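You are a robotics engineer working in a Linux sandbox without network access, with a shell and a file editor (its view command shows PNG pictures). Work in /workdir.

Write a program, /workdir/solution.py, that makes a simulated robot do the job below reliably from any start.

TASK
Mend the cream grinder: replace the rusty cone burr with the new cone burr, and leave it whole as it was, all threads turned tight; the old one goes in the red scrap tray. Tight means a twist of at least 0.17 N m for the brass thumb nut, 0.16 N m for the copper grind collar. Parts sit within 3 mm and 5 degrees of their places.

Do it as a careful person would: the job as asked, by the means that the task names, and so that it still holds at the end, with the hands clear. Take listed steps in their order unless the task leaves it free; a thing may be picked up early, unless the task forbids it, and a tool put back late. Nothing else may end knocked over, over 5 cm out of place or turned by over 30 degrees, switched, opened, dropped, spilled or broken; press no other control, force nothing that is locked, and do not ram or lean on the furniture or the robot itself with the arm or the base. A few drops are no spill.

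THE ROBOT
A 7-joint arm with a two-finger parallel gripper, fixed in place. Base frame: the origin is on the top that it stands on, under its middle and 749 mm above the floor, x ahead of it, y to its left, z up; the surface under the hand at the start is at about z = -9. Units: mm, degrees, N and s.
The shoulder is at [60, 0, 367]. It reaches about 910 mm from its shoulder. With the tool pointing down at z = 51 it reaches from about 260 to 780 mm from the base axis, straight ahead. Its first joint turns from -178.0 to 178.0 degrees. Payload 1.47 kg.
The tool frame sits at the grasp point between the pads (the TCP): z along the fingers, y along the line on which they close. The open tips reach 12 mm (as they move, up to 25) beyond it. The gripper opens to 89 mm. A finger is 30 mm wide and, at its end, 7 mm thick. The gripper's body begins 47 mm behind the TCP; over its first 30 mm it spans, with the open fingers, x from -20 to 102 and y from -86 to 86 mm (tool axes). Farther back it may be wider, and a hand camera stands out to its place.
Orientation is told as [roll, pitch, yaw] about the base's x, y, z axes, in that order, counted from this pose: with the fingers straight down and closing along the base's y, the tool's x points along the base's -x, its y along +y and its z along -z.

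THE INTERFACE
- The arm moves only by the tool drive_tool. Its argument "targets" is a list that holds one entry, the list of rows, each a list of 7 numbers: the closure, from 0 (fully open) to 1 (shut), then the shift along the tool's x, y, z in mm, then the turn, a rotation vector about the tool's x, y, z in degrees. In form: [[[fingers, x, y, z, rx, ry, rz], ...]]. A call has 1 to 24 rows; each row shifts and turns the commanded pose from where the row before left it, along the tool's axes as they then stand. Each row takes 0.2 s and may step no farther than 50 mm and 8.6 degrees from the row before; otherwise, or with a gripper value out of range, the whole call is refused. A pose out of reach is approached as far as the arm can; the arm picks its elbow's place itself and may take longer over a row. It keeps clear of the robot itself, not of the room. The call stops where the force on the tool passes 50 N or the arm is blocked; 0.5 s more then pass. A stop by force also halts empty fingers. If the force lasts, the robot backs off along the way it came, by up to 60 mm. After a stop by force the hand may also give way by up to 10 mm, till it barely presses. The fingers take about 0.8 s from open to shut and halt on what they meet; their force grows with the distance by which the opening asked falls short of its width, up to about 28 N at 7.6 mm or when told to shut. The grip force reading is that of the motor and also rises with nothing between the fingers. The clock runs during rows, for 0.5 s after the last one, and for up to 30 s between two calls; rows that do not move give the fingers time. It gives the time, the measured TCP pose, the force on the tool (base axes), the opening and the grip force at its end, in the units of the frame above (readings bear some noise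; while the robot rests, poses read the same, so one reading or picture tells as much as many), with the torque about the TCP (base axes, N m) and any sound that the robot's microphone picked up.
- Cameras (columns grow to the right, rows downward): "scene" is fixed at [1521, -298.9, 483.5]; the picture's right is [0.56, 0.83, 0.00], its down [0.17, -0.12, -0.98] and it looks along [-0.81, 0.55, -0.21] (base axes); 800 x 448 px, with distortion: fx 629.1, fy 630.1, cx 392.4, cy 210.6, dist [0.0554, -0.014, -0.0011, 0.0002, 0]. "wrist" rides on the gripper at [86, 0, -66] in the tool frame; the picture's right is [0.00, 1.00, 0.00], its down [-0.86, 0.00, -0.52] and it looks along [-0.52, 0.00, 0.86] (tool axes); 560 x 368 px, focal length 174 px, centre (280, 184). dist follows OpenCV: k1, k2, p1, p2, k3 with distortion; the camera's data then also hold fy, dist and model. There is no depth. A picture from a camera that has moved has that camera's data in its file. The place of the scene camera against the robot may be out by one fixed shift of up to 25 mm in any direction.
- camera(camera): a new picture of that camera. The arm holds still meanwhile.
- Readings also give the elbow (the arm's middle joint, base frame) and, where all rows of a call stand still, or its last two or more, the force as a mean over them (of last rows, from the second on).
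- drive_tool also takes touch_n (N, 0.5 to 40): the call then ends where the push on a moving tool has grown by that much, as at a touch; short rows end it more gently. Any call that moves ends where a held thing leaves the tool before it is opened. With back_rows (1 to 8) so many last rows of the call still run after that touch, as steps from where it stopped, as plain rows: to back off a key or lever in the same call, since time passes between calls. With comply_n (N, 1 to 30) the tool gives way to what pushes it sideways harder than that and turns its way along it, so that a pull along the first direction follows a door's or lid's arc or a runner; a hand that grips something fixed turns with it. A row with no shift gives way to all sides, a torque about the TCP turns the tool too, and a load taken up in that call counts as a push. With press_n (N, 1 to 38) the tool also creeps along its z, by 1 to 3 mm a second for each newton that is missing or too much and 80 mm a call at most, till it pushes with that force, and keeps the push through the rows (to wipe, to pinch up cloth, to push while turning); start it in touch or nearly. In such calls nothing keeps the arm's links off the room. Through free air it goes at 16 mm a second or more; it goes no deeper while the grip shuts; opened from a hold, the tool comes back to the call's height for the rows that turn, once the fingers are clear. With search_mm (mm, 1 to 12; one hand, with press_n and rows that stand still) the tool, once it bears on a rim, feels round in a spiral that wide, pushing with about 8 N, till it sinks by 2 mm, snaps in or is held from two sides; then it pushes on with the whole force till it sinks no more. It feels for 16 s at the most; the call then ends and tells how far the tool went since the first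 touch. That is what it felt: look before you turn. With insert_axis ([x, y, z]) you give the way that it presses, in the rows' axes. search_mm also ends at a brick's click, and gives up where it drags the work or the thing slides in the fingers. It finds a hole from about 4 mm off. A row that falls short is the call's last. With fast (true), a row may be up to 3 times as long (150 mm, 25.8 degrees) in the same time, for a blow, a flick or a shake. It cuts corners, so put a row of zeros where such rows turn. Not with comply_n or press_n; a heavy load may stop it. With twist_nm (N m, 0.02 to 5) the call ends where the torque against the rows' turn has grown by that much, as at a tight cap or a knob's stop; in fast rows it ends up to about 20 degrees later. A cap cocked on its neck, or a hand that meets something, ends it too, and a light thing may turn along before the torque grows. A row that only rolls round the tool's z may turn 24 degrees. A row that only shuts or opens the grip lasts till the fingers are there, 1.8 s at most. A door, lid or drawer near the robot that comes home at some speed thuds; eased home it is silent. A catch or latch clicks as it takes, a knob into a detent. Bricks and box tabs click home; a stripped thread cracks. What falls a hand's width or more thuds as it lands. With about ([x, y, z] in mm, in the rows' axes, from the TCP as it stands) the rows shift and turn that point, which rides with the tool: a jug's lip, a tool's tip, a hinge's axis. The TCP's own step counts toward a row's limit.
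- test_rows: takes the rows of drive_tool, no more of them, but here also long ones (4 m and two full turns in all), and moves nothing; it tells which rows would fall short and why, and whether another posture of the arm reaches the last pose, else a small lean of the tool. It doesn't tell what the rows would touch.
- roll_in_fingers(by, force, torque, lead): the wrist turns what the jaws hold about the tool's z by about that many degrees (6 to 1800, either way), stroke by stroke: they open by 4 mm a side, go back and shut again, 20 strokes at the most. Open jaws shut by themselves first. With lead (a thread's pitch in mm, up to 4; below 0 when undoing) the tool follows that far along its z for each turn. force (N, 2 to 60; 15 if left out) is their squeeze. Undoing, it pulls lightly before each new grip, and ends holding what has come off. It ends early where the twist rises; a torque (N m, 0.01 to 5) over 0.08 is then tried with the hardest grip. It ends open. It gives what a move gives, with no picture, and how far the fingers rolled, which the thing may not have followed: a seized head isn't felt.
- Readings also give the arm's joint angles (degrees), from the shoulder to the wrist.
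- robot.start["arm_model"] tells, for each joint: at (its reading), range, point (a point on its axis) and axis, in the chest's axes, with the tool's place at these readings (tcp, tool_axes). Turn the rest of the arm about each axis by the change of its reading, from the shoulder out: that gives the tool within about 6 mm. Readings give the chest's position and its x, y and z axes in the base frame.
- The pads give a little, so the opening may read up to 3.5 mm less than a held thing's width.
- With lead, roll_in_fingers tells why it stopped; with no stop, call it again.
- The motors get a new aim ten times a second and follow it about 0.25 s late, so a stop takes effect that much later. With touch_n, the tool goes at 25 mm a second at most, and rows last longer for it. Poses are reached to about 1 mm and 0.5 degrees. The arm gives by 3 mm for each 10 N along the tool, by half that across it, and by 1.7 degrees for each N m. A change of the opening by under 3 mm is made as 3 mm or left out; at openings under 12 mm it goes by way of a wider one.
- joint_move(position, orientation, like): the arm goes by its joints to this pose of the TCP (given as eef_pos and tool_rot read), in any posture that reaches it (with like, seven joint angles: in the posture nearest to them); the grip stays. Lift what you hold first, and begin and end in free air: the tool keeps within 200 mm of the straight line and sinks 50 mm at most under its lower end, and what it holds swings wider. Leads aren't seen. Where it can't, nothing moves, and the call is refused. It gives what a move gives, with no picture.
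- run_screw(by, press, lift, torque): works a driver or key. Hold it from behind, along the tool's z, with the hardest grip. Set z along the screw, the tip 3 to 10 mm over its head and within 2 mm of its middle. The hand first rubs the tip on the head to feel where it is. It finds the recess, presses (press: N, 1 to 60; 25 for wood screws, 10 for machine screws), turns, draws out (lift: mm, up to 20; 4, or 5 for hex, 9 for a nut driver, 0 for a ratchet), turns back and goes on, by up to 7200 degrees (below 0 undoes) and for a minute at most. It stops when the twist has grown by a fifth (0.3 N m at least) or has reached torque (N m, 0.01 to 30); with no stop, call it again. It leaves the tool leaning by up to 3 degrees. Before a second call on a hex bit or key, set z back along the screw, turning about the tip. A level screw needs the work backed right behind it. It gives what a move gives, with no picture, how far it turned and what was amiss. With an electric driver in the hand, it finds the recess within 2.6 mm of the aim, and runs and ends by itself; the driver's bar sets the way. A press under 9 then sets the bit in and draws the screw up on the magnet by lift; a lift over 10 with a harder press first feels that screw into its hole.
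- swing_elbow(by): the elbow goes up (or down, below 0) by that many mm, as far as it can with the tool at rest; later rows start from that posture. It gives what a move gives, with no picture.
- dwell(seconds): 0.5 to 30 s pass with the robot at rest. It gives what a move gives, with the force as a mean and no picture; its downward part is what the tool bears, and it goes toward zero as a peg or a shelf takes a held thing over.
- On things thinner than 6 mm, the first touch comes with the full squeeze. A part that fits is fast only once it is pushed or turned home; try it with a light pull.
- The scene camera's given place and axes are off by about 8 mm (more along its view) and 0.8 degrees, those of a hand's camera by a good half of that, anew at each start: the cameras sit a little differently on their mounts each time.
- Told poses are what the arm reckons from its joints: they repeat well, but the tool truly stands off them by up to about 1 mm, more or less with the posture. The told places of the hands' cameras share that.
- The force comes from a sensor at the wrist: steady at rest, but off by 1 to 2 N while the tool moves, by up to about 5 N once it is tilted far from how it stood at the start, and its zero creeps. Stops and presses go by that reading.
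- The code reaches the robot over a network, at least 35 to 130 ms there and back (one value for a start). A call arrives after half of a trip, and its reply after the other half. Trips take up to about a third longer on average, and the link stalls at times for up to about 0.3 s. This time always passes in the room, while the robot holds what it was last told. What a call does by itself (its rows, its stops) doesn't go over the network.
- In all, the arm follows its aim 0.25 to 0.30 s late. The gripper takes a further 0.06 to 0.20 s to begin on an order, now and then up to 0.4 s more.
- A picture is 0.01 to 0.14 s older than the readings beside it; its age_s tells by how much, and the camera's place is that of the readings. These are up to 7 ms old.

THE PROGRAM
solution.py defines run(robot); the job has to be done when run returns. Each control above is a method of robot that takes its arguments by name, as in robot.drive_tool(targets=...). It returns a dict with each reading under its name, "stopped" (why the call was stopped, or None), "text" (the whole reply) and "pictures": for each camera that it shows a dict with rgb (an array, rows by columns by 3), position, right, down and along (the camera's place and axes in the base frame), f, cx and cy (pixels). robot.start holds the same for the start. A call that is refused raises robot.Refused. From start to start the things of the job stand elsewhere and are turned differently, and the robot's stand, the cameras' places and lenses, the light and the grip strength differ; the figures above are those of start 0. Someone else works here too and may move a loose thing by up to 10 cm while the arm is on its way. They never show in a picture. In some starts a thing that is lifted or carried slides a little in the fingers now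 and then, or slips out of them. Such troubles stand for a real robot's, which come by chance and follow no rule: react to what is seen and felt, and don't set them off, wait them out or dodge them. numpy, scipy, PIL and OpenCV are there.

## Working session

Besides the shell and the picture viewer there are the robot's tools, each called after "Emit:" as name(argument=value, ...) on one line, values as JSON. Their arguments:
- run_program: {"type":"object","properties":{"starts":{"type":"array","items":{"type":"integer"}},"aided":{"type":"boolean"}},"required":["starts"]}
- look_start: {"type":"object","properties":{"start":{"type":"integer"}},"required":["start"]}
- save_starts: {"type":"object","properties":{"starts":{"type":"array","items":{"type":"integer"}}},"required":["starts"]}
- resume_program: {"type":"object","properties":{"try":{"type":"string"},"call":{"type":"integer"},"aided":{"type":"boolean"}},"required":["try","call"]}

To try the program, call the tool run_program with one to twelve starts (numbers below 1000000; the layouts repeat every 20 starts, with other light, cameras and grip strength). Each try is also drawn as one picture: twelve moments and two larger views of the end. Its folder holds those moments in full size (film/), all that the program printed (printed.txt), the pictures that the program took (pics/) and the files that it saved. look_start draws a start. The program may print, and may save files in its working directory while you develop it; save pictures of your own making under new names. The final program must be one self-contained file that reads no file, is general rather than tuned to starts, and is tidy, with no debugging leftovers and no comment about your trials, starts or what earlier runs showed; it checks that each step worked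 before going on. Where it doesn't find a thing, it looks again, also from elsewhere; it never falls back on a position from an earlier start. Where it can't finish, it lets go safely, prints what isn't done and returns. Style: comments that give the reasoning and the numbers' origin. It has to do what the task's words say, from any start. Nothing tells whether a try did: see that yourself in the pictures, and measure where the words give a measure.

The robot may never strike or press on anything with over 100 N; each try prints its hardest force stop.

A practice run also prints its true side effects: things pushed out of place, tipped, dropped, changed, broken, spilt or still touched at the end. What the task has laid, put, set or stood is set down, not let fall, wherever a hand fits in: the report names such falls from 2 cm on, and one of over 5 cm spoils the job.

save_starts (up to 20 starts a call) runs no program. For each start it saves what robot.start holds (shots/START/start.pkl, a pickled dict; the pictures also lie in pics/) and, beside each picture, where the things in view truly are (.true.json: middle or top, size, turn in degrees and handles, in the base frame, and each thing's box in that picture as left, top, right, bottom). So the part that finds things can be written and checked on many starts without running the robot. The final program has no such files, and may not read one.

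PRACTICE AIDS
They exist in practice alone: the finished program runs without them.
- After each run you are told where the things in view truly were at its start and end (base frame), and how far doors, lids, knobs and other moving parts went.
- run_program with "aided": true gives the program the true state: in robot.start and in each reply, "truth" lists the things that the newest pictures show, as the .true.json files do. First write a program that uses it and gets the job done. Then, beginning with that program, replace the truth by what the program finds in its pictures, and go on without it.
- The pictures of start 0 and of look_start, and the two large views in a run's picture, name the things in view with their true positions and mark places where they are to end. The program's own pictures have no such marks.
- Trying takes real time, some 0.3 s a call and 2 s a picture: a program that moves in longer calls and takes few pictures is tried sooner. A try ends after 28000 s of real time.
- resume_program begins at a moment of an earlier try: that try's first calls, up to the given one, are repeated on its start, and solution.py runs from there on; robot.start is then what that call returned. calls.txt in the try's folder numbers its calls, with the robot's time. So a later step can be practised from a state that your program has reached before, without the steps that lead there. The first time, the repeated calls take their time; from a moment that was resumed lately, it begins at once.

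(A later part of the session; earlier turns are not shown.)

```bash
cd /workdir/runs; sed -n '49,200p' 054_start80/log.txt | grep -v ' pic ' | sed 's/ F \[/ F[/; s/  */ /g' | cut -c1-215 | head -90
```

```text
 >shift new
 #37 t100 22r d[19.6 -20.5 14.1] rz140 | [498.3 439.7 58.2] H(17.8 l-5.1,16.0) F[0.3 -0.2 -0.4] T-0.01 o37.6 
 #38 t102 6r d[8.4 -0.1 27.9] rz0 touch_n=4.00 | [498.3 439.8 29.0] H(17.8 l-5.1,15.9) F[0.5 0.0 -0.2] T0.00 o37.6 
 #39 t103 4r d[1.8 -0.2 5.7] rz0 touch_n=3.00 | [498.0 440.1 22.9] H(17.8 l-5.1,15.9) F[0.3 0.1 0.0] T0.02 o37.6 
 #40 t105 4r d[0.0 0.0 0.0] rz0 | [498.0 440.0 22.9] H(17.8 l-5.1,15.9) F[0.1 0.0 -0.1] T0.01 o19.5 
 =shut_on P([32.9 0.0 9.1] t65.0@-180) None 28.10
 #41 t106 3r d[-7.4 -0.0 -24.7] rz0 | [497.8 439.9 49.1] H(17.8 l-5.1,16.0) F[0.1 -0.3 -1.4] T0.00 o19.5 true[512.0, 444.0, 29.0] tilt100 
 >set_down [233.1 500.8 22.3] H(9.4 l-1.6,9.9)
 #43 t112 22r d[-237.4 -121.9 55.4] rz8 | [232.7 500.1 49.7] H(9.6 l-1.7,10.0) F[0.2 -0.1 -1.0] T0.01 o19.5 true[249.0, 503.0, 31.0] tilt107 
 #44 t113 5r d[4.1 -0.2 22.4] rz0 touch_n=4.00 | [232.5 500.7 27.1] H(9.6 l-1.7,10.0) F[0.2 -0.2 -0.8] T0.00 o19.5 true[249.0, 504.0, 9.0] tilt107 
 #45 t115 16r d[5.0 -0.0 24.5] rz0 touch_n=3.00 | [233.0 501.4 22.6] H(9.6 l-1.7,10.0) F[0.2 0.1 -0.4] T0.00 o19.5 row 6: touch true[250.0, 504.0, 4.0] tilt107 
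 #46 t117 4r d[0.0 0.0 0.0] rz0 | [232.2 500.7 22.8] H(9.6 l-1.7,10.0) F[0.2 -0.1 -0.2] T0.00 o54.1 
 #47 t118 3r d[-6.1 0.0 -34.5] rz0 | [232.7 501.1 57.7] H(9.6 l-1.7,10.0) F[0.1 -0.2 -0.4] T-0.01 o54.1 
 >examine new [249.1 504.1 3.7]
 #49 t121 11r d[-3.7 2.5 -15.7] rz53 | [233.1 500.4 73.4] H(-45.6 l11.2,-4.5) F[0.3 -0.3 -0.5] T0.02 o88.8 
 #52 t126 18r d[4.8 4.4 -0.9] rz-114 | [244.1 490.0 72.9] H(69.4 l-0.1,0.0) F[0.0 -0.3 -0.3] T0.01 o88.8 
 #55 t130 16r d[-5.8 11.1 1.1] rz-114 | [258.6 491.5 73.2] H(-175.5 l11.3,-4.4) F[-0.3 -0.3 -0.6] T0.00 o88.8 
 =resting_places new -> ((0.39, P([263.6 505.8 3.8] t96.9@-172)), (0.39, P([263.5 506.1 3.9] t97.1@-169)), (0.29, P([265.2 505.6 3.7] t100.9@-173)), (0.23, P([228.7 499.0 2.9] t93.9@15)) ..12) 
 >find new
 >shift new
 >right_elbow [230.6 501.3 56.2] H(7.7 l6.3,-46.4)
 #57 t135 9r d[59.2 -73.6 -334.1] rz3 | [189.6 378.1 395.4] H(-178.9 l-0.0,0.2) F[0.0 0.0 -0.3] T0.01 o88.8 
 #58 t140 1r d[0.0 0.0 0.0] rz0 | [189.2 378.5 395.1] H(7.7 l6.5,-46.3) F[-0.4 0.0 -0.4] T0.00 o88.8 
 #60 t142 10r d[-207.8 -115.8 273.8] rz-0 | [231.2 501.2 56.0] H(7.7 l6.4,-46.4) F[-0.6 0.0 -0.6] T0.01 o38.0 
 #61 t144 6r d[-21.2 -0.1 19.6] rz-0 touch_n=4.00 | [230.9 501.4 27.4] H(7.6 l6.3,-46.3) F[-0.4 0.0 -0.4] T0.00 o38.0 
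 #62 t146 4r d[-4.6 0.1 3.9] rz-0 touch_n=3.00 | [231.1 501.5 21.4] H(7.7 l6.4,-46.3) F[-0.4 -0.2 -0.4] T0.02 o38.0 
 #63 t147 4r d[0.0 0.0 0.0] rz0 | [230.8 502.3 22.3] H(7.7 l6.4,-46.4) F[-0.8 0.2 1.4] T0.02 o19.1 
 =shut_on P([9.7 0.0 35.9] t129.8@-180) None 27.00
 #64 t149 3r d[18.8 -0.0 -17.6] rz-0 | [230.9 501.0 47.6] H(7.7 l6.4,-46.3) F[-0.2 -0.1 -0.6] T0.00 o0.0 row 3: the held thing left the tool true[245.0, 502.0, 3.0] tilt100 
 !!shift Trouble('the new cone burr slipped out of the fingers')
>fetch new
 >make_handy new
 >find new
 >right_elbow [220.1 511.4 175.3] H(-43.8 l0.0,-0.0)
 #65 t152 10r d[95.8 110.2 -329.2] rz-1 | [179.2 381.0 394.7] H(9.2 l-0.1,-0.1) F[-0.1 -0.4 -0.1] T0.01 o0.0 
 #66 t154 1r d[0.0 0.0 0.0] rz0 | [179.6 381.4 394.7] H(-43.8 l-0.1,0.1) F[-0.2 -0.1 0.1] T0.01 o0.0 
 #68 t156 7r d[-60.6 -121.8 219.6] rz0 | [219.8 511.3 174.6] H(-43.8 l-0.1,-0.2) F[-0.1 -0.5 -0.1] T0.01 o88.8 
 #71 t160 16r d[1.5 21.1 -0.2] rz-115 | [226.1 486.6 175.6] H(71.3 l0.0,-0.0) F[-0.1 0.0 -0.2] T0.00 o88.8 
 #74 t164 16r d[1.4 21.1 0.1] rz-115 | [246.4 502.9 175.4] H(-173.9 l0.1,0.0) F[0.0 -0.4 0.0] T-0.01 o88.8 
 =resting_places new -> ((0.39, P([238.0 582.4 4.2] t84.1@124)), (0.35, P([235.9 579.9 12.4] t84.2@125)), (0.33, P([260.0 503.1 6.2] t103.2@-175)), (0.33, P([258.8 504.2 4.7] t96.8@-171)) ..31) 27s
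 >examine new [229.5 594.8 5.7]
 #77 t193 4r d[-10.1 93.9 69.7] rz-3 | [244.1 597.1 105.2] H(-171.0 l-0.0,0.1) F[0.2 0.1 -0.2] T0.00 o88.8 
 #80 t197 16r d[1.4 -21.0 -0.2] rz115 | [225.2 580.4 105.7] H(73.9 l0.2,0.1) F[-0.1 -0.3 -0.5] T0.01 o88.8 
 #83 t201 16r d[1.4 -21.1 0.0] rz115 | [218.2 604.9 105.8] H(-40.8 l0.1,0.0) F[-0.2 -0.3 -0.1] T0.00 o88.8 
 =resting_places new -> ((0.28, P([239.8 589.1 17.1] t103.0@129)), (0.25, P([192.2 605.7 3.4] t99.9@-28)), (0.23, P([192.1 605.8 3.5] t99.7@-31)), (0.22, P([236.7 584.2 5.0] t96.5@125)) ..12) 3s
 >examine new [245.5 501.8 2.8]
 #86 t205 4r d[80.9 72.3 26.2] rz4 | [230.2 498.7 72.6] H(-45.4 l11.1,-4.3) F[-0.4 -0.4 -0.3] T0.00 o88.8 
 #89 t209 18r d[4.6 4.6 -0.8] rz-114 | [240.9 488.0 73.1] H(69.7 l-0.4,-0.0) F[0.1 -0.4 -0.3] T0.00 o88.8 
 #92 t213 16r d[-5.8 10.9 1.5] rz-114 | [255.5 489.2 72.9] H(-175.3 l11.1,-3.8) F[-0.3 -0.4 -0.3] T0.01 o88.8 
 =resting_places new -> ((0.38, P([259.3 503.7 4.6] t99.0@-173)), (0.36, P([258.4 503.9 6.0] t102.5@-171)), (0.31, P([259.2 499.8 5.2] t101.9@178)), (0.28, P([256.6 503.6 4.7] t96.4@-167)) ..12) 
 >shift new
 >right_elbow [225.7 499.8 55.8] H(6.7 l5.7,-48.6)
 #94 t218 9r d[59.6 -70.0 -334.3] rz3 | [185.6 379.6 395.5] H(-178.2 l0.1,-0.2) F[0.1 -0.3 -0.2] T0.00 o88.8 
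 #95 t223 1r d[0.0 0.0 0.0] rz0 | [185.5 380.0 394.9] H(6.7 l5.6,-48.4) F[-0.1 -0.1 -0.7] T0.01 o88.8 
 #97 t226 10r d[-220.4 -114.5 263.3] rz-0 | [226.2 499.9 55.7] H(6.7 l5.7,-48.7) F[-0.3 0.1 -0.6] T-0.01 o38.3 
 #98 t228 6r d[-22.0 0.0 18.9] rz-0 touch_n=4.00 | [225.6 499.1 26.6] H(6.7 l5.7,-48.8) F[-0.5 0.1 -0.4] T0.00 o38.3 
 #99 t229 4r d[-4.4 -0.6 4.1] rz-0 touch_n=3.00 | [225.6 500.1 20.5] H(6.8 l5.7,-48.7) F[-0.4 0.0 -0.5] T0.00 o38.3 
 #100 t231 4r d[0.0 0.0 0.0] rz0 | [225.4 500.6 21.2] H(6.7 l5.8,-48.7) F[-0.8 0.3 0.8] T0.02 o19.1 
 =shut_on P([10.3 0.0 36.0] t130.0@-180) None 28.00
 #101 t232 3r d[19.1 0.0 -16.6] rz-0 | [225.7 499.8 45.7] H(6.8 l5.7,-48.7) F[-0.2 0.0 -1.6] T0.01 o19.1 true[247.0, 503.0, 27.0] tilt100 
 >set_down [264.3 497.7 29.6] H(-20.6 l12.3,32.8)
 #103 t236 16r d[67.7 -1.4 1.7] rz25 | [264.4 498.1 57.5] H(-20.5 l12.1,32.6) F[0.3 -0.1 -1.0] T0.00 o19.1 true[249.0, 504.0, 34.0] tilt16 
 #104 t238 5r d[13.2 0.1 18.8] rz0 touch_n=4.00 | [260.7 502.9 43.2] H(-20.2 l12.6,32.9) F[0.2 0.0 -1.4] T0.01 o19.1 row 5: the arm was blocked (forearm on something outside) true[246.0, 509.0, 20.0] tilt16 
 #105 t239 5r d[-23.1 -0.3 -32.7] rz0 | [262.2 501.9 82.5] H(-20.3 l12.6,32.9) F[0.2 -0.3 -1.8] T-0.01 o19.1 true[247.0, 508.0, 59.0] tilt16 
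 !!set_down OutOfReach('the arm does not get that far down')
>fetch new
 >park
 !!park OutOfReach('there is no room to put the new cone burr')
>fetch new
 >park
 !!park OutOfReach('there is no room to put the new cone burr')
>withdraw
 >park
 !!park OutOfReach('there is no room to put the new cone burr')
 #106 t242 11r d[30.5 0.5 43.2] rz0 touch_n=4.00 | [260.5 506.6 34.1] H(-19.8 l12.9,32.8) F[0.5 -0.4 -1.2] T-0.01 o19.1 true[245.0, 513.0, 11.0] tilt16 
 #107 t244 24r d[22.4 3.5 29.4] rz0 touch_n=3.00 | [259.3 509.3 32.7] H(-19.4 l12.9,32.9) F[0.2 -0.4 -1.4] T-0.03 o19.1 row 5: touch true[244.0, 516.0, 9.0] tilt16 
 #108 t246 4r d[0.0 0.0 0.0] rz0 | [259.5 509.4 33.3] H(-19.3 l13.1,32.8) F[0.4 -0.4 -0.8] T-0.06 o88.8 
 #109 t248 4r d[-25.9 -0.4 -36.8] rz0 | [260.3 506.9 76.9] H(-19.5 l13.0,32.9) F[0.5 -0.3 -0.7] T-0.01 o88.8 
 #111 t251 12r d[-8.9 187.1 -346.5] rz-57 | [421.5 314.0 393.9] H(41.4 l0.5,0.2) F[0.3 0.1 -0.3] T0.00 o88.8 
```

View /workdir/runs/054_start80/film.png

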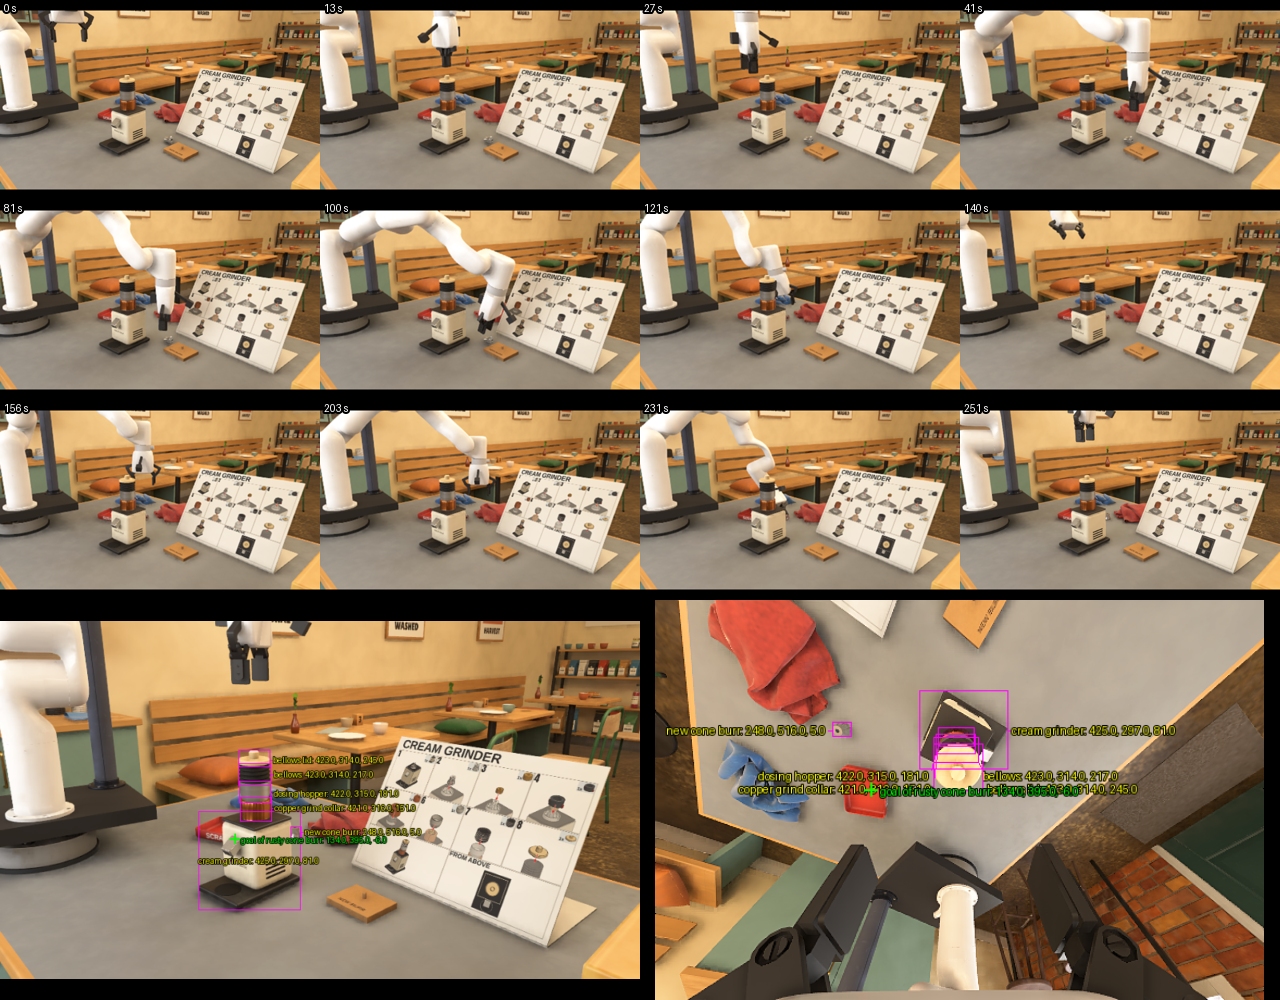

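```bash
cd /workdir/runs; cat ../dev/x_el.py; f() { grep -v ' pic ' | sed 's/ F \[/ F[/; s/  */ /g; s/touch_n=/tn/' | cut -c1-${1:-190}; }; n=$(grep -n '!!' 054_start79/log.txt | tail -1 | cut -d: -f1); tail -n +$n 054_start79/log.txt | grep -A40 '>grip collar' | f | head -44
```

```text
def run(robot):
    arm=Arm(robot); print(arm.q, arm.p, robot.start['elbow'])
    for by in (400, 400):
        o=robot.swing_elbow(by=by); arm.read(o); print(arm.q, arm.p, o['elbow'], o['clock'], o['stopped'], o['text'].split('\n')[0][:200], arm.opening)
    print(arm.chain.elbow_up(arm.p, arm.axes))
    print(robot.test_rows(targets=[[[1,0,0,600,0,0,0]]])['text'][:600])
    print(robot.drive_tool(targets=[[[1,30,0,-30,0,0,0]]*20])['text'][:500])
 >grip collar P([399.5 305.7 144.4] t0.0@0)
 #429 t805 5r d[0.1 -0.3 23.7] rz0 tn6 | [399.8 305.9 183.3] H(-97.7 l-0.2,0.2) F[0.3 0.3 0.5] T0.01 o82.7 
 #430 t807 4r d[0.3 0.3 5.0] rz0 tn5 | [399.4 304.8 177.9] H(-97.7 l-0.2,0.2) F[0.4 0.2 0.3] T0.01 o82.7 
 #431 t809 4r d[0.0 0.0 0.0] rz0 | [399.2 304.8 178.0] H(-97.7 l-0.2,0.2) F[0.4 0.3 0.5] T0.00 o58.9 
 =shut_on P([-1.0 -0.0 33.5] t179.8@0) None 28.40
 >unscrew collar
 #432 t812 12r d[0.0 0.0 -1.6] rz-280 | [399.7 304.8 179.0] H(-178.8 l-0.3,-0.0) F[-0.1 0.7 0.3] T-0.50 o58.9 true[401.0, 305.0, 161.0] tilt0 yaw136 q[-31, 46, 79, 126, -55, 59, -100]
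 #433 t813 7r d[0.0 -0.0 -6.0] rz0 tn4 | [399.5 304.9 179.0] H(-178.2 l-0.3,-0.0) F[0.5 0.3 0.2] T0.00 o58.9 row 3: touch true[401.0, 305.0, 161.0] tilt0 yaw137 q[-31, 46, 79, 126, -55, 59, 
 =comes_away -> False 
 >regrip collar 140.00 6
 #434 t815 4r d[0.0 0.0 0.0] rz0 | [399.4 305.0 179.0] H(-178.2 l-0.3,-0.0) F[0.4 0.2 0.2] T0.00 o71.4 q[-31, 46, 79, 126, -55, 59, -101]
 #435 t818 13r d[0.0 0.0 0.9] rz280 | [399.4 305.9 178.7] H(-98.1 l-0.1,-0.1) F[0.7 0.2 0.4] T0.01 o71.4 
 #436 t820 4r d[0.0 0.0 0.0] rz0 | [400.5 305.6 178.6] H(-97.6 l0.2,-0.3) F[2.2 1.1 0.9] T0.00 o58.1 
 =shut_on P([0.1 0.0 34.3] t179.9@-0) None 27.80
 #437 t823 12r d[0.0 0.0 -1.6] rz-280 | [401.4 304.7 180.0] H(-177.8 l-0.1,-0.2) F[3.7 0.2 -0.2] T0.00 o58.1 true[400.0, 305.0, 163.0] tilt0 yaw58 q[-31, 45, 79, 126, -55, 58, -102]
 #438 t825 7r d[0.0 -0.0 -6.0] rz0 tn4 | [399.3 304.6 185.2] H(-177.9 l-0.1,0.1) F[0.3 0.3 -0.5] T-0.01 o58.1 true[398.0, 305.0, 168.0] tilt0 yaw58 q[-32, 45, 80, 126, -54, 59, -102]
 =comes_away -> True 
 #439 t827 6r d[0.1 -0.0 -54.5] rz0 | [398.9 304.8 240.9] H(-177.8 l-0.1,-0.0) F[0.4 0.2 -0.9] T0.00 o58.1 true[398.0, 305.0, 224.0] tilt0 yaw58 q[-37, 42, 89, 124, -48, 65, -105]
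 >insert collar
 >offer collar
 #441 t829 5r d[-54.9 0.4 0.8] rz0 | [453.5 307.6 239.4] H(-177.8 l-0.1,0.1) F[0.3 0.2 -0.5] T-0.01 o58.1 true[453.0, 308.0, 222.0] tilt0 yaw58 q[-31, 45, 82, 114, -49, 68, -110]
 =sight_held P([0.1 0.0 34.3] t179.9@-0) 0.75 27.40
 =fit_upright -> (P([400.5 305.0 137.4] t0.0@0), 0.50) 
 =sight_grinder True [400.5 305.0 -4.6] 43.42
 #443 t830 3r d[53.2 -0.7 0.0] rz-0 | [401.2 305.0 239.3] H(-177.8 l-0.1,-0.0) F[0.6 0.0 -0.5] T0.00 o58.1 true[400.0, 305.0, 222.0] tilt0 yaw58 q[-37, 43, 89, 123, -48, 65, -105]
 #444 t832 4r d[0.0 0.0 19.9] rz0 tn4.00 | [401.3 305.4 219.0] H(-177.9 l-0.1,-0.0) F[0.5 0.1 -0.9] T0.00 o58.1 true[400.0, 305.0, 202.0] tilt0 yaw58 q[-35, 43, 86, 124, -50, 63, -104]
 #445 t837 24r d[0.5 -0.3 38.3] rz0 tn3.00 | [401.1 305.2 181.3] H(-177.9 l-0.1,0.1) F[0.5 0.2 -0.4] T0.00 o58.1 true[400.0, 305.0, 164.0] tilt0 yaw58 q[-31, 45, 79, 126, -54, 59, -102]
 #446 t838 11r d[0.2 -0.1 17.6] rz0 tn3.00 | [401.7 304.7 178.7] H(-177.9 l-0.2,-0.1) F[2.4 -2.2 -3.1] T-0.08 o58.1 row 3: touch true[401.0, 305.0, 161.0] tilt0 yaw58 q[-31, 45, 79, 126, -55
 >run_down collar
 #447 t839 1r d[-0.0 -0.0 1.2] rz0 | [401.7 304.7 178.7] H(-177.9 l-0.2,-0.1) F[2.4 -0.6 -0.3] T0.03 o58.1 true[401.0, 305.0, 161.0] tilt0 yaw58 q[-31, 45, 79, 126, -55, 58, -102]
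 #448 t847 24r d[0.0 0.0 1.6] rz280 twist_nm=0.08 | [401.0 305.5 177.1] H(-98.3 l0.1,-0.2) F[-0.8 -0.8 2.9] T0.02 o58.1 true[401.0, 305.0, 160.0] tilt0 yaw138 
 #449 t848 7r d[-0.0 0.0 -6.0] rz0 tn4 | [401.0 305.5 177.1] H(-98.3 l0.1,-0.2) F[0.1 0.1 0.0] T-0.03 o58.1 row 4: touch true[401.0, 305.0, 160.0] tilt0 yaw138 
 =comes_away -> False 
 >regrip collar -140.00 4.44
 #450 t850 4r d[0.0 0.0 0.0] rz0 | [400.9 305.5 177.1] H(-98.3 l0.1,-0.2) F[0.4 0.1 0.2] T0.00 o71.8 
 #451 t853 13r d[0.0 0.0 0.5] rz-280 | [401.3 305.1 177.0] H(-178.1 l-0.1,-0.2) F[0.3 0.5 0.2] T-0.01 o71.8 q[-30, 42, 77, 126, -52, 56, -103]
 #452 t855 4r d[0.0 0.0 0.0] rz0 | [401.6 304.7 177.1] H(-178.3 l-0.2,-0.2) F[0.3 0.1 0.3] T-0.01 o58.9 q[-30, 42, 77, 126, -52, 56, -103]
 =shut_on P([0.9 0.0 34.2] t179.8@-180) None 27.40
 #453 t864 24r d[0.0 0.0 1.6] rz280 twist_nm=0.08 | [401.1 305.4 175.4] H(-98.3 l0.1,-0.2) F[-0.4 -1.0 3.0] T0.04 o58.9 true[401.0, 305.0, 158.0] tilt0 yaw-142 
 >regrip collar -140.00 2.89
```

```bash
cd /workdir/runs; f() { grep -v ' pic ' | sed 's/ F \[/ F[/; s/  */ /g; s/touch_n=/tn/' | cut -c1-${1:-190}; }; for s in 91 92 83; do echo == $s; n=$(grep -n '!!' 054_start$s/log.txt | head -1 | cut -d: -f1); tail -n +$n 054_start$s/log.txt | grep -A1 '!!\|>shift\|>examine\|>set_down\|>grip\|4r d\[0.0 0.0 0.0\]' | grep '!!\|>shift\|>examine\|>set_down\|>grip\|=shut' | f 110 | grep -v 'P(\[.* t1[78]' | head -24; done
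```

```text
== 91
 !!insert Trouble('the new cone burr slipped out of the fingers')
 >examine new [379.7 316.6 176.6]
 >examine new [376.1 254.3 21.7]
 >examine new [145.8 315.6 10.3]
 >shift new
 >set_down [27.7 439.0 39.4] H(94.2 l0.0,-0.0)
 >examine rusty [28.1 438.3 9.5]
 >shift new
 =shut_on P([-30.7 -0.0 19.5] t90.1@0) None 28.20
 >set_down [175.8 532.2 38.2] H(77.7 l58.6,-12.8)
 >examine new [178.3 541.5 14.8]
 >grip new P([176.6 536.5 -5.7] t0.0@0)
 >grip nut P([190.5 469.6 -5.4] t0.0@0)
 >grip ring P([381.7 127.4 -5.4] t0.0@0)
 !!offer Trouble('the ring burr slipped out of the fingers')
 >examine ring [369.3 194.1 4.7]
 >shift ring
 !!shut_on Trouble('the fingers missed the ring burr')
 >examine ring [369.5 193.9 4.7]
 >shift ring
 !!shut_on Trouble('the fingers missed the ring burr')
 >examine ring [369.0 193.9 4.8]
 >shift ring
 !!shut_on Trouble('the fingers missed the ring burr')
== 92
 !!set_down Trouble('the new cone burr slipped out of the fingers')
 >examine new [653.6 230.9 8.8]
 >shift new
 =shut_on P([30.2 -0.0 15.3] t80.1@180) None 28.10
 >set_down [653.1 176.2 27.0] H(-74.9 l0.0,-0.0)
 >examine new [657.6 161.2 9.1]
 >shift new
 =shut_on P([30.0 0.0 16.7] t85.0@-180) None 28.40
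 >set_down [662.7 128.0 29.1] H(88.4 l0.0,-0.0)
 >examine new [663.9 142.4 11.2]
 >shift new
 =shut_on P([10.1 0.0 36.9] t129.9@-180) None 28.10
 >set_down [661.9 143.9 33.6] H(-74.9 l38.6,10.4)
 >examine new [657.9 162.0 13.6]
 >grip pile P([433.2 279.3 164.8] t0.0@0)
 =shut_on P([-12.3 0.0 36.2] t130.0@-0) None 27.70
 >set_down [595.6 208.1 29.5] H(103.2 l48.7,11.4)
 >grip collar P([433.2 279.6 139.8] t0.0@0)
 >set_down [483.4 437.8 30.7] H(46.0 l0.0,-0.0)
 >grip ring P([433.3 279.4 140.8] t0.0@0)
 >set_down [267.4 281.8 32.6] H(53.6 l0.0,-0.0)
 >grip nut P([433.3 279.5 168.8] t0.0@0)
 >set_down [381.4 443.8 24.3] H(54.1 l0.0,-0.0)
 >grip rusty P([433.2 279.5 138.8] t0.0@0)
== 83
 !!insert Trouble('the new cone burr slipped out of the fingers')
 >examine new [385.4 464.2 179.7]
 >examine new [293.1 585.2 9.0]
 >examine new [390.4 602.4 31.5]
 >examine new [266.5 603.3 23.1]
 >examine new [271.8 685.1 24.4]
 >examine new [323.0 760.6 12.0]
 >examine new [20.4 611.4 22.0]
 >examine new [279.5 648.3 36.0]
 >examine new [243.2 614.0 8.4]
 >examine new [18.8 571.6 10.0]
 >examine new [-48.7 567.8 12.8]
 >examine new [-8.6 574.8 10.0]
 >examine new [1.5 714.6 11.3]
 >examine new [84.2 681.5 23.8]
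 !!find Trouble('the new cone burr is nowhere to be seen')
 >examine new [385.5 464.1 179.7]
 >examine new [390.6 602.6 31.3]
 >examine new [293.6 585.0 8.8]
 >examine new [377.6 586.5 22.3]
 >shift new
 !!shut_on Trouble('the fingers missed the new cone burr')
 >examine new [394.2 587.7 9.9]
 >examine new [309.7 582.9 10.8]
```

```bash
cd /workdir/dev; wc -l src/*; cat build.sh; cat src/00_head.py src/10_arm.py
```

```text
    84 src/00_head.py
   354 src/10_arm.py
   321 src/20_vision.py
   418 src/30_things.py
   293 src/40_look.py
   281 src/50_handle.py
   371 src/60_job.py
  2122 total
#!/bin/bash
# core.py = all sources; solution.py = all sources + optional extra files
cd /workdir/dev && cat src/[0-9]*.py > core.py
if [ "$1" != "core" ]; then cat core.py "$@" > ../solution.py; fi
"""Replace the cone burr of the cream grinder.

The grinder is a stack of round parts on one upright axis. They come off from
the top, are stood on bare table, and go back in the leaflet's order. Every
part is measured with the hand camera before it is gripped and again in the
fingers, so a part that has been moved or has slipped is dealt with as it is.

Units are mm, degrees, N and N m. Sizes of parts and of the hand were measured
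in pictures and by touch; all places and heights are found anew at run time.
"""
import copy
import re
from contextlib import suppress
from dataclasses import dataclass
from functools import cache, cached_property
from itertools import islice

import cv2
import numpy as np
from scipy import ndimage
from scipy.optimize import least_squares
from scipy.spatial.transform import Rotation

EX, EY, UP = np.eye(3)


class Trouble(Exception):
    """A step did not work out; the message says which."""


class OutOfReach(Trouble):
    """There is no clear way for the arm to do something."""


def unit(v):
    v = np.asarray(v, float)
    return v / np.maximum(np.linalg.norm(v, axis=-1, keepdims=True), 1e-9)


def rot(vector):
    """Matrix of a rotation vector given in degrees."""
    return cv2.Rodrigues(np.radians(np.asarray(vector, float)))[0]


def rotvec(matrix):
    return Rotation.from_matrix(matrix).as_rotvec(degrees=True)


def wrap(angle, period=360.0):
    return (angle + period / 2) % period - period / 2


def compass(angle):
    """Level unit vector(s) at this angle from the base's x axis."""
    a = np.radians(angle)
    return np.stack([np.cos(a), np.sin(a), np.zeros_like(a)], -1)


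def bearing(v):
    return float(np.degrees(np.arctan2(v[1], v[0])))


def angle_between(a, b):
    return float(np.degrees(np.arccos(np.clip(unit(a) @ unit(b), -1, 1))))


def swing(a, b):
    """Rotation vector of the shortest turn from direction a to direction b."""
    return unit(np.cross(a, b)) * angle_between(a, b)


def at_height(p, z):
    return np.array([p[0], p[1], z], float)


def level_distance(a, b):
    return np.linalg.norm(np.asarray(a)[..., :2] - np.asarray(b)[..., :2], axis=-1)


def lattice(*axes):
    """All combinations of the given coordinates, one to a row."""
    return np.stack(np.meshgrid(*axes, indexing="ij"), -1).reshape(-1, len(axes)).astype(float)


# ---------------------------------------------------------------- the arm

FINGERS_DOWN = np.diag([-1.0, 1.0, -1.0])
SHOULDER = np.array([60.0, 0.0, 367.0])
MAST_SIDE = 100.0  # some 8 degrees further round to the left, the upper arm meets the robot's mast
CAMERA = np.array([86.0, 0.0, -66.0])  # in the tool's frame
FULL_OPENING = 89.0
MAX_ROWS = 24
ROW_SHIFT, ROW_TURN, ROW_ROLL = 45.0, 8.4, 23.5  # just inside drive_tool's limits


def tip_reach(opening):
    """How far the tips stand beyond the TCP: the fingers swing forward as they shut."""
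    return float(np.interp(opening, [0, 20, 36, 58, 75, 89], [24.3, 25.3, 24.5, 21.6, 17.5, 12.2]))


def azimuth(p):
    return bearing(p - SHOULDER)


def hand(heading, lean=(0, 0, 0)):
    """Tool axes: fingers down with the camera on the side `heading`, then leant over."""
    return rot(lean) @ rot(UP * (heading + 180)) @ FINGERS_DOWN


def heading_and_lean(axes):
    lean = swing(-UP, axes[:, 2])
    return bearing(rot(-lean) @ axes[:, 0]), lean


def outward_lean(p, angle):
    """The lean that points the fingers away from the robot, which lengthens its reach."""
    return np.cross(compass(azimuth(p)), UP) * angle


@cache
def hand_points(opening):
    """Points on the hull of fingers, body, camera and flange, in the tool's frame."""
    tip, half = tip_reach(opening), opening / 2
    points = []
    for back, thick in ((0, 7), (11, 7), (13, 14), (28, 14), (44, 15), (56, 26), (70, 42), (95, 42)):
        across = [side * (half + t) for side in (-1, 1) for t in (0, thick / 2, thick)]
        points.append(lattice(np.linspace(-15, 15, 5), across, [tip - back]))
    for z, depth, width in ((-47, 20, 52), (-77, 22, 58), (-105, 34, 55), (-130, 38, 45)):
        points.append(lattice([-depth, 0, depth], np.linspace(-width, width, 7), [z]))
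    points.append(lattice([68, 86, 104], [-18, 0, 18], [-46, -66, -88]))
    points += [45 * compass(np.arange(0, 360, 30)) + UP * z for z in (-155, -190, -225, -260)]
    return np.vstack(points)


class Kinematics:
    """The arm's chain, to foresee its reach and where its links will be."""

    def __init__(self, model, chest):
        self.zero = np.array(model["at"])
        self.low, self.high = np.array(model["range"]).T
        self.points = np.array(model["point"]) + chest
        self.axes = np.array(model["axis"])
        self.tcp = np.array(model["tcp"]) + chest
        self.tool = np.array(model["tool_axes"]).T

    def forward(self, q):
        turn, shift = np.eye(3), np.zeros(3)
        points, axes = [], []
        for point, axis, change in zip(self.points, self.axes, q - self.zero):
            points.append(turn @ point + shift)
            axes.append(turn @ axis)
            turn = turn @ rot(axis * change)
            shift = points[-1] - turn @ point
        return turn @ self.tcp + shift, turn @ self.tool, np.array(points), np.array(axes)

    def solve(self, p, axes, q):
        """Joint angles near q that reach the pose with a little to spare, or None."""
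        spare = np.array([3, 3, 3, 3, 3, 3, 4.0])
        # The elbow is straight at about 23 degrees, and is not to come near that.
        low = np.maximum(self.low + spare, [-999, -999, -999, 33, -999, -999, -999])
        for _ in range(30):
            now, now_axes, points, joint_axes = self.forward(q)
            error = np.r_[(p - now) / 300, np.radians(rotvec(axes @ now_axes.T))]
            if np.linalg.norm(error) < 0.006:
                return q
            jacobian = np.vstack([np.cross(joint_axes, now - points).T / 300, joint_axes.T])
            step = jacobian.T @ np.linalg.solve(jacobian @ jacobian.T + 1e-3 * np.eye(6), error)
            step = np.degrees(step) / max(1, np.abs(step).max() / 0.5)
            q = np.clip(q + step, low, self.high - spare)
        return None

    def elbow_up(self, p, axes):
        """The plain posture for a pose: elbow up, in the plane through shoulder and wrist."""
        toward = azimuth(p - 250 * axes[:, 2])
        roll = np.clip(wrap(toward - heading_and_lean(axes)[0]), -165, 165)
        return self.solve(p, axes, np.array([toward, 25, 0, 105, 0, 60, roll], float))

    def link_points(self, q):
        """Points along the middle of the upper arm and of the forearm, which widens toward the wrist."""
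        joints, axes = self.forward(q)[2:]
        forearm = [np.linspace(joints[3], joints[5] + aside * axes[5], 12) for aside in (-60, 0, 60)]
        return np.vstack([np.linspace(joints[1], joints[3], 5)[3:], *forearm])


class Arm:
    """Moves given as poses in the base frame, on top of drive_tool's relative rows."""

    def __init__(self, robot):
        self.robot = robot
        self.thud = False  # whether something has been heard to fall
        self.read(robot.start)
        self.chain = Kinematics(robot.start["arm_model"], robot.start["chest position"])
        self.aim, self.aim_axes = self.p, self.axes  # the commanded pose
        self.closure = float(np.clip(1 - self.opening / FULL_OPENING, 0, 1))

    def read(self, reply):
        self.p = np.array(reply["eef_pos"], float)
        self.axes = Rotation.from_euler("xyz", reply["tool_rot"], degrees=True).as_matrix() @ FINGERS_DOWN
        self.q = np.array(reply["joint angles"], float)
        self.force = np.array(reply.get("mean force", reply["ft_force"]), float)
        self.twist = reply["torque"][2]
        self.opening = reply["opening"]
        self.squeeze = reply["gripper_force"]
        text = reply.get("text", "")
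        self.stopped = reply["stopped"] or ("out of reach" if "out of reach" in text else "")
        self.thud |= "thud" in text

    def order(self, control, **arguments):
        try:
            self.read(control(**arguments))
        except self.robot.Refused as refusal:
            raise Trouble(f"a move was refused ({refusal})") from refusal

    def drive(self, steps, **guards):
        """Run steps (shift, turn) in the tool's axes. True if they ran to their end."""
        for first in range(0, len(steps), MAX_ROWS):
            batch = np.array(steps[first:first + MAX_ROWS], float)
            rows = [[self.closure, *step] for step in batch.tolist()]
            self.order(self.robot.drive_tool, targets=[rows], **guards)
            self.follow_aim(batch)
            if self.stopped:
                return False
        return True

    def follow_aim(self, steps):
        """Keep track of the commanded pose, from which the next rows will start."""
        halted = re.search(r"row (\d+)", self.stopped)
        last = int(halted.group(1)) if halted else None
        for number, step in enumerate(steps[:last], 1):
            shift, share = self.aim_axes @ step[:3], 1.0
            if number == last:
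                share = (self.p - self.aim) @ shift / max(shift @ shift, 1e-6)
            self.aim = self.aim + share * shift
            self.aim_axes = self.aim_axes @ rot(np.clip(share, 0, 1) * step[3:])
        reset = self.stopped and "row's line" not in self.stopped
        if reset or np.linalg.norm(self.aim - self.p) > 10:
            self.aim, self.aim_axes = self.p, self.axes

    def is_at(self, p, axes):
        return np.linalg.norm(self.p - p) < 4 and np.linalg.norm(rotvec(self.axes @ axes.T)) < 2.5

    def settle(self):
        """In free air the tool is at its aim, give or take half a millimetre of scatter."""
        gap = self.p - self.aim
        self.aim = self.aim + gap * (1.0 if np.linalg.norm(gap) > 1.6 else 0.35)
        gap = rotvec(self.axes @ self.aim_axes.T)
        self.aim_axes = rot(gap * (1.0 if np.linalg.norm(gap) > 0.9 else 0.25)) @ self.aim_axes

    def through(self, poses, pace=ROW_SHIFT, rest=0, **guards):
        """Go straight from pose to pose, `pace` mm a row, then stand for `rest` rows."""
        steps, p, axes = [], self.aim, self.aim_axes
        for goal, goal_axes in poses:
            shift, turn = goal - p, rotvec(axes.T @ goal_axes)
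            count = int(max(np.linalg.norm(shift) / pace, np.linalg.norm(turn) / ROW_TURN)) + 1
            for _ in range(count):
                steps.append(np.r_[axes.T @ shift, turn] / count)
                axes = axes @ rot(turn / count)
            p = goal
        return self.drive(steps + [np.zeros(6)] * rest, **guards)

    def can_follow(self, poses):
        """Ask the robot whether its joints, as they now stand, allow a way through these poses."""
        poses = [(self.aim, self.aim_axes), *poses[::-(len(poses) // MAX_ROWS + 1)][::-1]]
        rows = [np.r_[self.closure, (goal - p) @ axes, rotvec(axes.T @ goal_axes)].tolist()
                for (p, axes), (goal, goal_axes) in zip(poses, poses[1:])]
        try:
            return not self.robot.test_rows(targets=[rows])["text"].startswith("would fall short")
        except self.robot.Refused:
            return False

    def move(self, p, axes=None, **options):
        return self.through([(p, self.aim_axes if axes is None else axes)], **options)

    def roll(self, angle, pitch=0.0, sink=0.0, pace=ROW_ROLL, rest=0, **guards):
        """Turn about the tool's z (clockwise from above is positive), following a thread of this pitch."""
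        count = int(abs(angle) / pace) + 1
        step = np.array([0, 0, pitch / 360, 0, 0, 1]) * angle / count
        first = [np.array([0, 0, sink, 0, 0, 0])] if sink else []
        return self.drive(first + [step] * count + [np.zeros(6)] * rest, **guards)

    @property
    def heading(self):
        return heading_and_lean(self.aim_axes)[0]

    @property
    def wound(self):
        """How far the hand is rolled clockwise from the middle of the last joint's range."""
        return wrap(azimuth(self.aim) - self.heading - self.q[6]) + self.q[6]

    def set_opening(self, opening):
        """Have the fingers go to this opening during the next move."""
        self.closure = float(np.clip(1 - opening / FULL_OPENING, 0, 1))

    def fingers(self, opening):
        self.set_opening(opening)
        return self.drive([np.zeros(6)] * 4)  # the extra rows allow for a gripper that starts late

    def swing_to(self, p, axes):
        """Go by the joints into the plain posture. The tool sags on the way: use it high up."""
        posture = self.chain.elbow_up(p, axes)
        if posture is None:
            raise Trouble("a pose is out of the arm's reach")
        angles = Rotation.from_matrix(axes @ FINGERS_DOWN).as_euler("xyz", degrees=True)
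        self.order(self.robot.joint_move, position=p.tolist(), orientation=angles.tolist(), like=posture.tolist())
        self.aim, self.aim_axes = p, axes
        self.settle()


class HeightMap:
    """The top of whatever stands on the table, on a grid about the robot."""

    CELL, HALF = 4.0, 1200.0

    def __init__(self, table):
        ticks = np.arange(-self.HALF, self.HALF, self.CELL)
        self.x, self.y = np.meshgrid(ticks, ticks)
        self.top = np.full(self.x.shape, table, np.float32)

    def local(self, centre, yaw):
        """The cells' coordinates in a frame at `centre`, turned by `yaw`."""
        (c, s, _), dx, dy = compass(yaw), self.x - centre[0], self.y - centre[1]
        return c * dx + s * dy, c * dy - s * dx

    def add(self, cells, top):
        self.top = np.where(cells, np.maximum(self.top, top), self.top).astype(np.float32)

    def add_box(self, centre, yaw, size, top):
        u, v = self.local(centre, yaw)
        self.add((abs(u) < size[0] / 2) & (abs(v) < size[1] / 2), top)

    def add_post(self, centre, radius, top):
        self.add(np.hypot(self.x - centre[0], self.y - centre[1]) < radius, top)

    def widened(self, by):
        size = 2 * int(round(by / self.CELL)) + 1
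        return cv2.dilate(self.top, cv2.getStructuringElement(cv2.MORPH_ELLIPSE, (size, size)))

    def lookup(self, grid, points):
        cells = np.rint((points[..., :2] + self.HALF) / self.CELL).astype(int).clip(0, len(grid) - 1)
        return grid[cells[..., 1], cells[..., 0]]


class Planner:
    """Checks poses and finds ways for the hand and the arm's links over a height map."""

    LINK_RADIUS = 52.0
    WRIST_BACK = 247.0  # from the TCP back to the wrist's middle

    def __init__(self, arm, heights):
        self.arm, self.heights = arm, heights
        self.tight = heights.widened(4)
        self.roomy = heights.widened(16)
        # On the table only the robot's column and mast are taller than this, and it avoids those by itself.
        self.for_links = np.minimum(heights.widened(40), 270)

    def headroom(self, grid, points):
        return float((points[..., 2] - self.heights.lookup(grid, points)).min())

    def reaches(self, p, axes):
        wrist = p - self.WRIST_BACK * axes[:, 2] - SHOULDER
        if np.linalg.norm(wrist) < 260 or np.linalg.norm(wrist[:2]) < 225:  # the arm would fold onto itself
            return False
        chain = self.arm.chain
        q = chain.elbow_up(p, axes)
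        return q is not None and self.headroom(self.for_links, chain.link_points(q)) > self.LINK_RADIUS

    def allows(self, p, axes, hull, margin=0.0):
        """Whether the arm can stand at this pose with `hull` (tool frame) clear of everything."""
        clear = self.headroom(self.roomy if margin else self.tight, p + hull @ axes.T) >= margin
        return clear and self.reaches(p, axes)

    def within_reach(self, p, axes):
        """The point p, drawn in or pushed out as far as the wrist needs at that height."""
        wrist = p - self.WRIST_BACK * axes[:, 2] - SHOULDER
        out = np.hypot(wrist[0], wrist[1])
        # Upper arm and forearm span 640 mm; the wrist's own offset adds or takes the rest.
        farthest = np.sqrt(max(640.0 ** 2 - wrist[2] ** 2, 0)) + 50 * -axes[2, 2]
        return p + at_height(wrist, 0) / out * (np.clip(out, 270, farthest) - out)

    def arch(self, goal, goal_axes, height):
        """Poses up to `height`, round the shoulder to above the goal, and down to it."""
        start, start_axes = self.arm.aim, self.arm.aim_axes
        ends = []
        for p, axes in ((start, start_axes), (goal, goal_axes)):
            heading, lean = heading_and_lean(axes)
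            top = self.within_reach(at_height(p, height), axes) if height > p[2] + 1 else p
            # The last joint cannot pass the side that faces the robot, so the
            # heading is counted from the outward direction and never wrapped.
            toward = azimuth(top - self.WRIST_BACK * axes[:, 2])
            roll = wrap(heading - toward)
            if not ends:
                roll = wrap(roll + self.arm.q[6]) - self.arm.q[6]
            # The lean turns along with the heading, so that what is held at a slant stays upright.
            lean = rot(-UP * heading) @ lean
            ends.append(np.r_[azimuth(top), level_distance(top, SHOULDER), top[2], toward + roll, lean])
        change = ends[1] - ends[0]
        length = np.linalg.norm([np.radians(change[0]) * max(ends[0][1], ends[1][1]), *change[1:3]])
        count = int(max(length / ROW_SHIFT, 1.05 * np.linalg.norm(change[3:]) / ROW_TURN)) + 2
        poses = [(at_height(SHOULDER + s[1] * compass(s[0]), s[2]), hand(s[3], rot(UP * s[3]) @ s[4:]))
                 for s in np.linspace(*ends, count)]
        if np.linalg.norm(poses[0][0] - start) < 1:
            poses = poses[1:]
        if np.linalg.norm(poses[-1][0] - goal) > 1e-3:
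            poses.append((goal, goal_axes))
        return poses

    def passable(self, poses, hull, berth):
        start, goal = self.arm.aim, poses[-1][0]
        p, checks = start, []
        for next_p, axes in poses:
            count = int(np.linalg.norm(next_p - p) / 20) + 2
            checks += [(between, axes) for between in np.linspace(p, next_p, count)[1:]]
            p = next_p
        first, last = start + hull @ self.arm.aim_axes.T, goal + hull @ poses[-1][1].T
        # Near its ends and straight above them, a way may be as tight as the ends themselves are.
        least = min(0, self.headroom(self.tight, first), self.headroom(self.tight, last)) - 0.1
        for p, axes in checks:
            points = p + hull @ axes.T
            if any(abs(points - end).max() < 45 or level_distance(points, end).max() < 3 for end in (first, last)):
                if self.headroom(self.tight, points) < least:
                    return False
            elif self.headroom(self.roomy, points) < berth:
                return False
        return all(self.reaches(p, axes) for p, axes in checks[2::3])

    def route(self, goal, goal_axes, hull, berth=14.0):
        """The lowest way to a pose that passes `berth` above everything, or None."""
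        lowest = min(self.arm.aim[2], goal[2])
        if level_distance(self.arm.aim, goal) > 100:
            # Low things may have been moved since they were seen, so long ways pass over them all.
            lowest = max(lowest, self.heights.top.min() + 52 - (hull @ goal_axes.T)[:, 2].min())
        for height in np.arange(lowest, 480, 30):
            poses = self.arch(goal, goal_axes, height)
            if self.passable(poses, hull, berth):
                return poses
        return None
```

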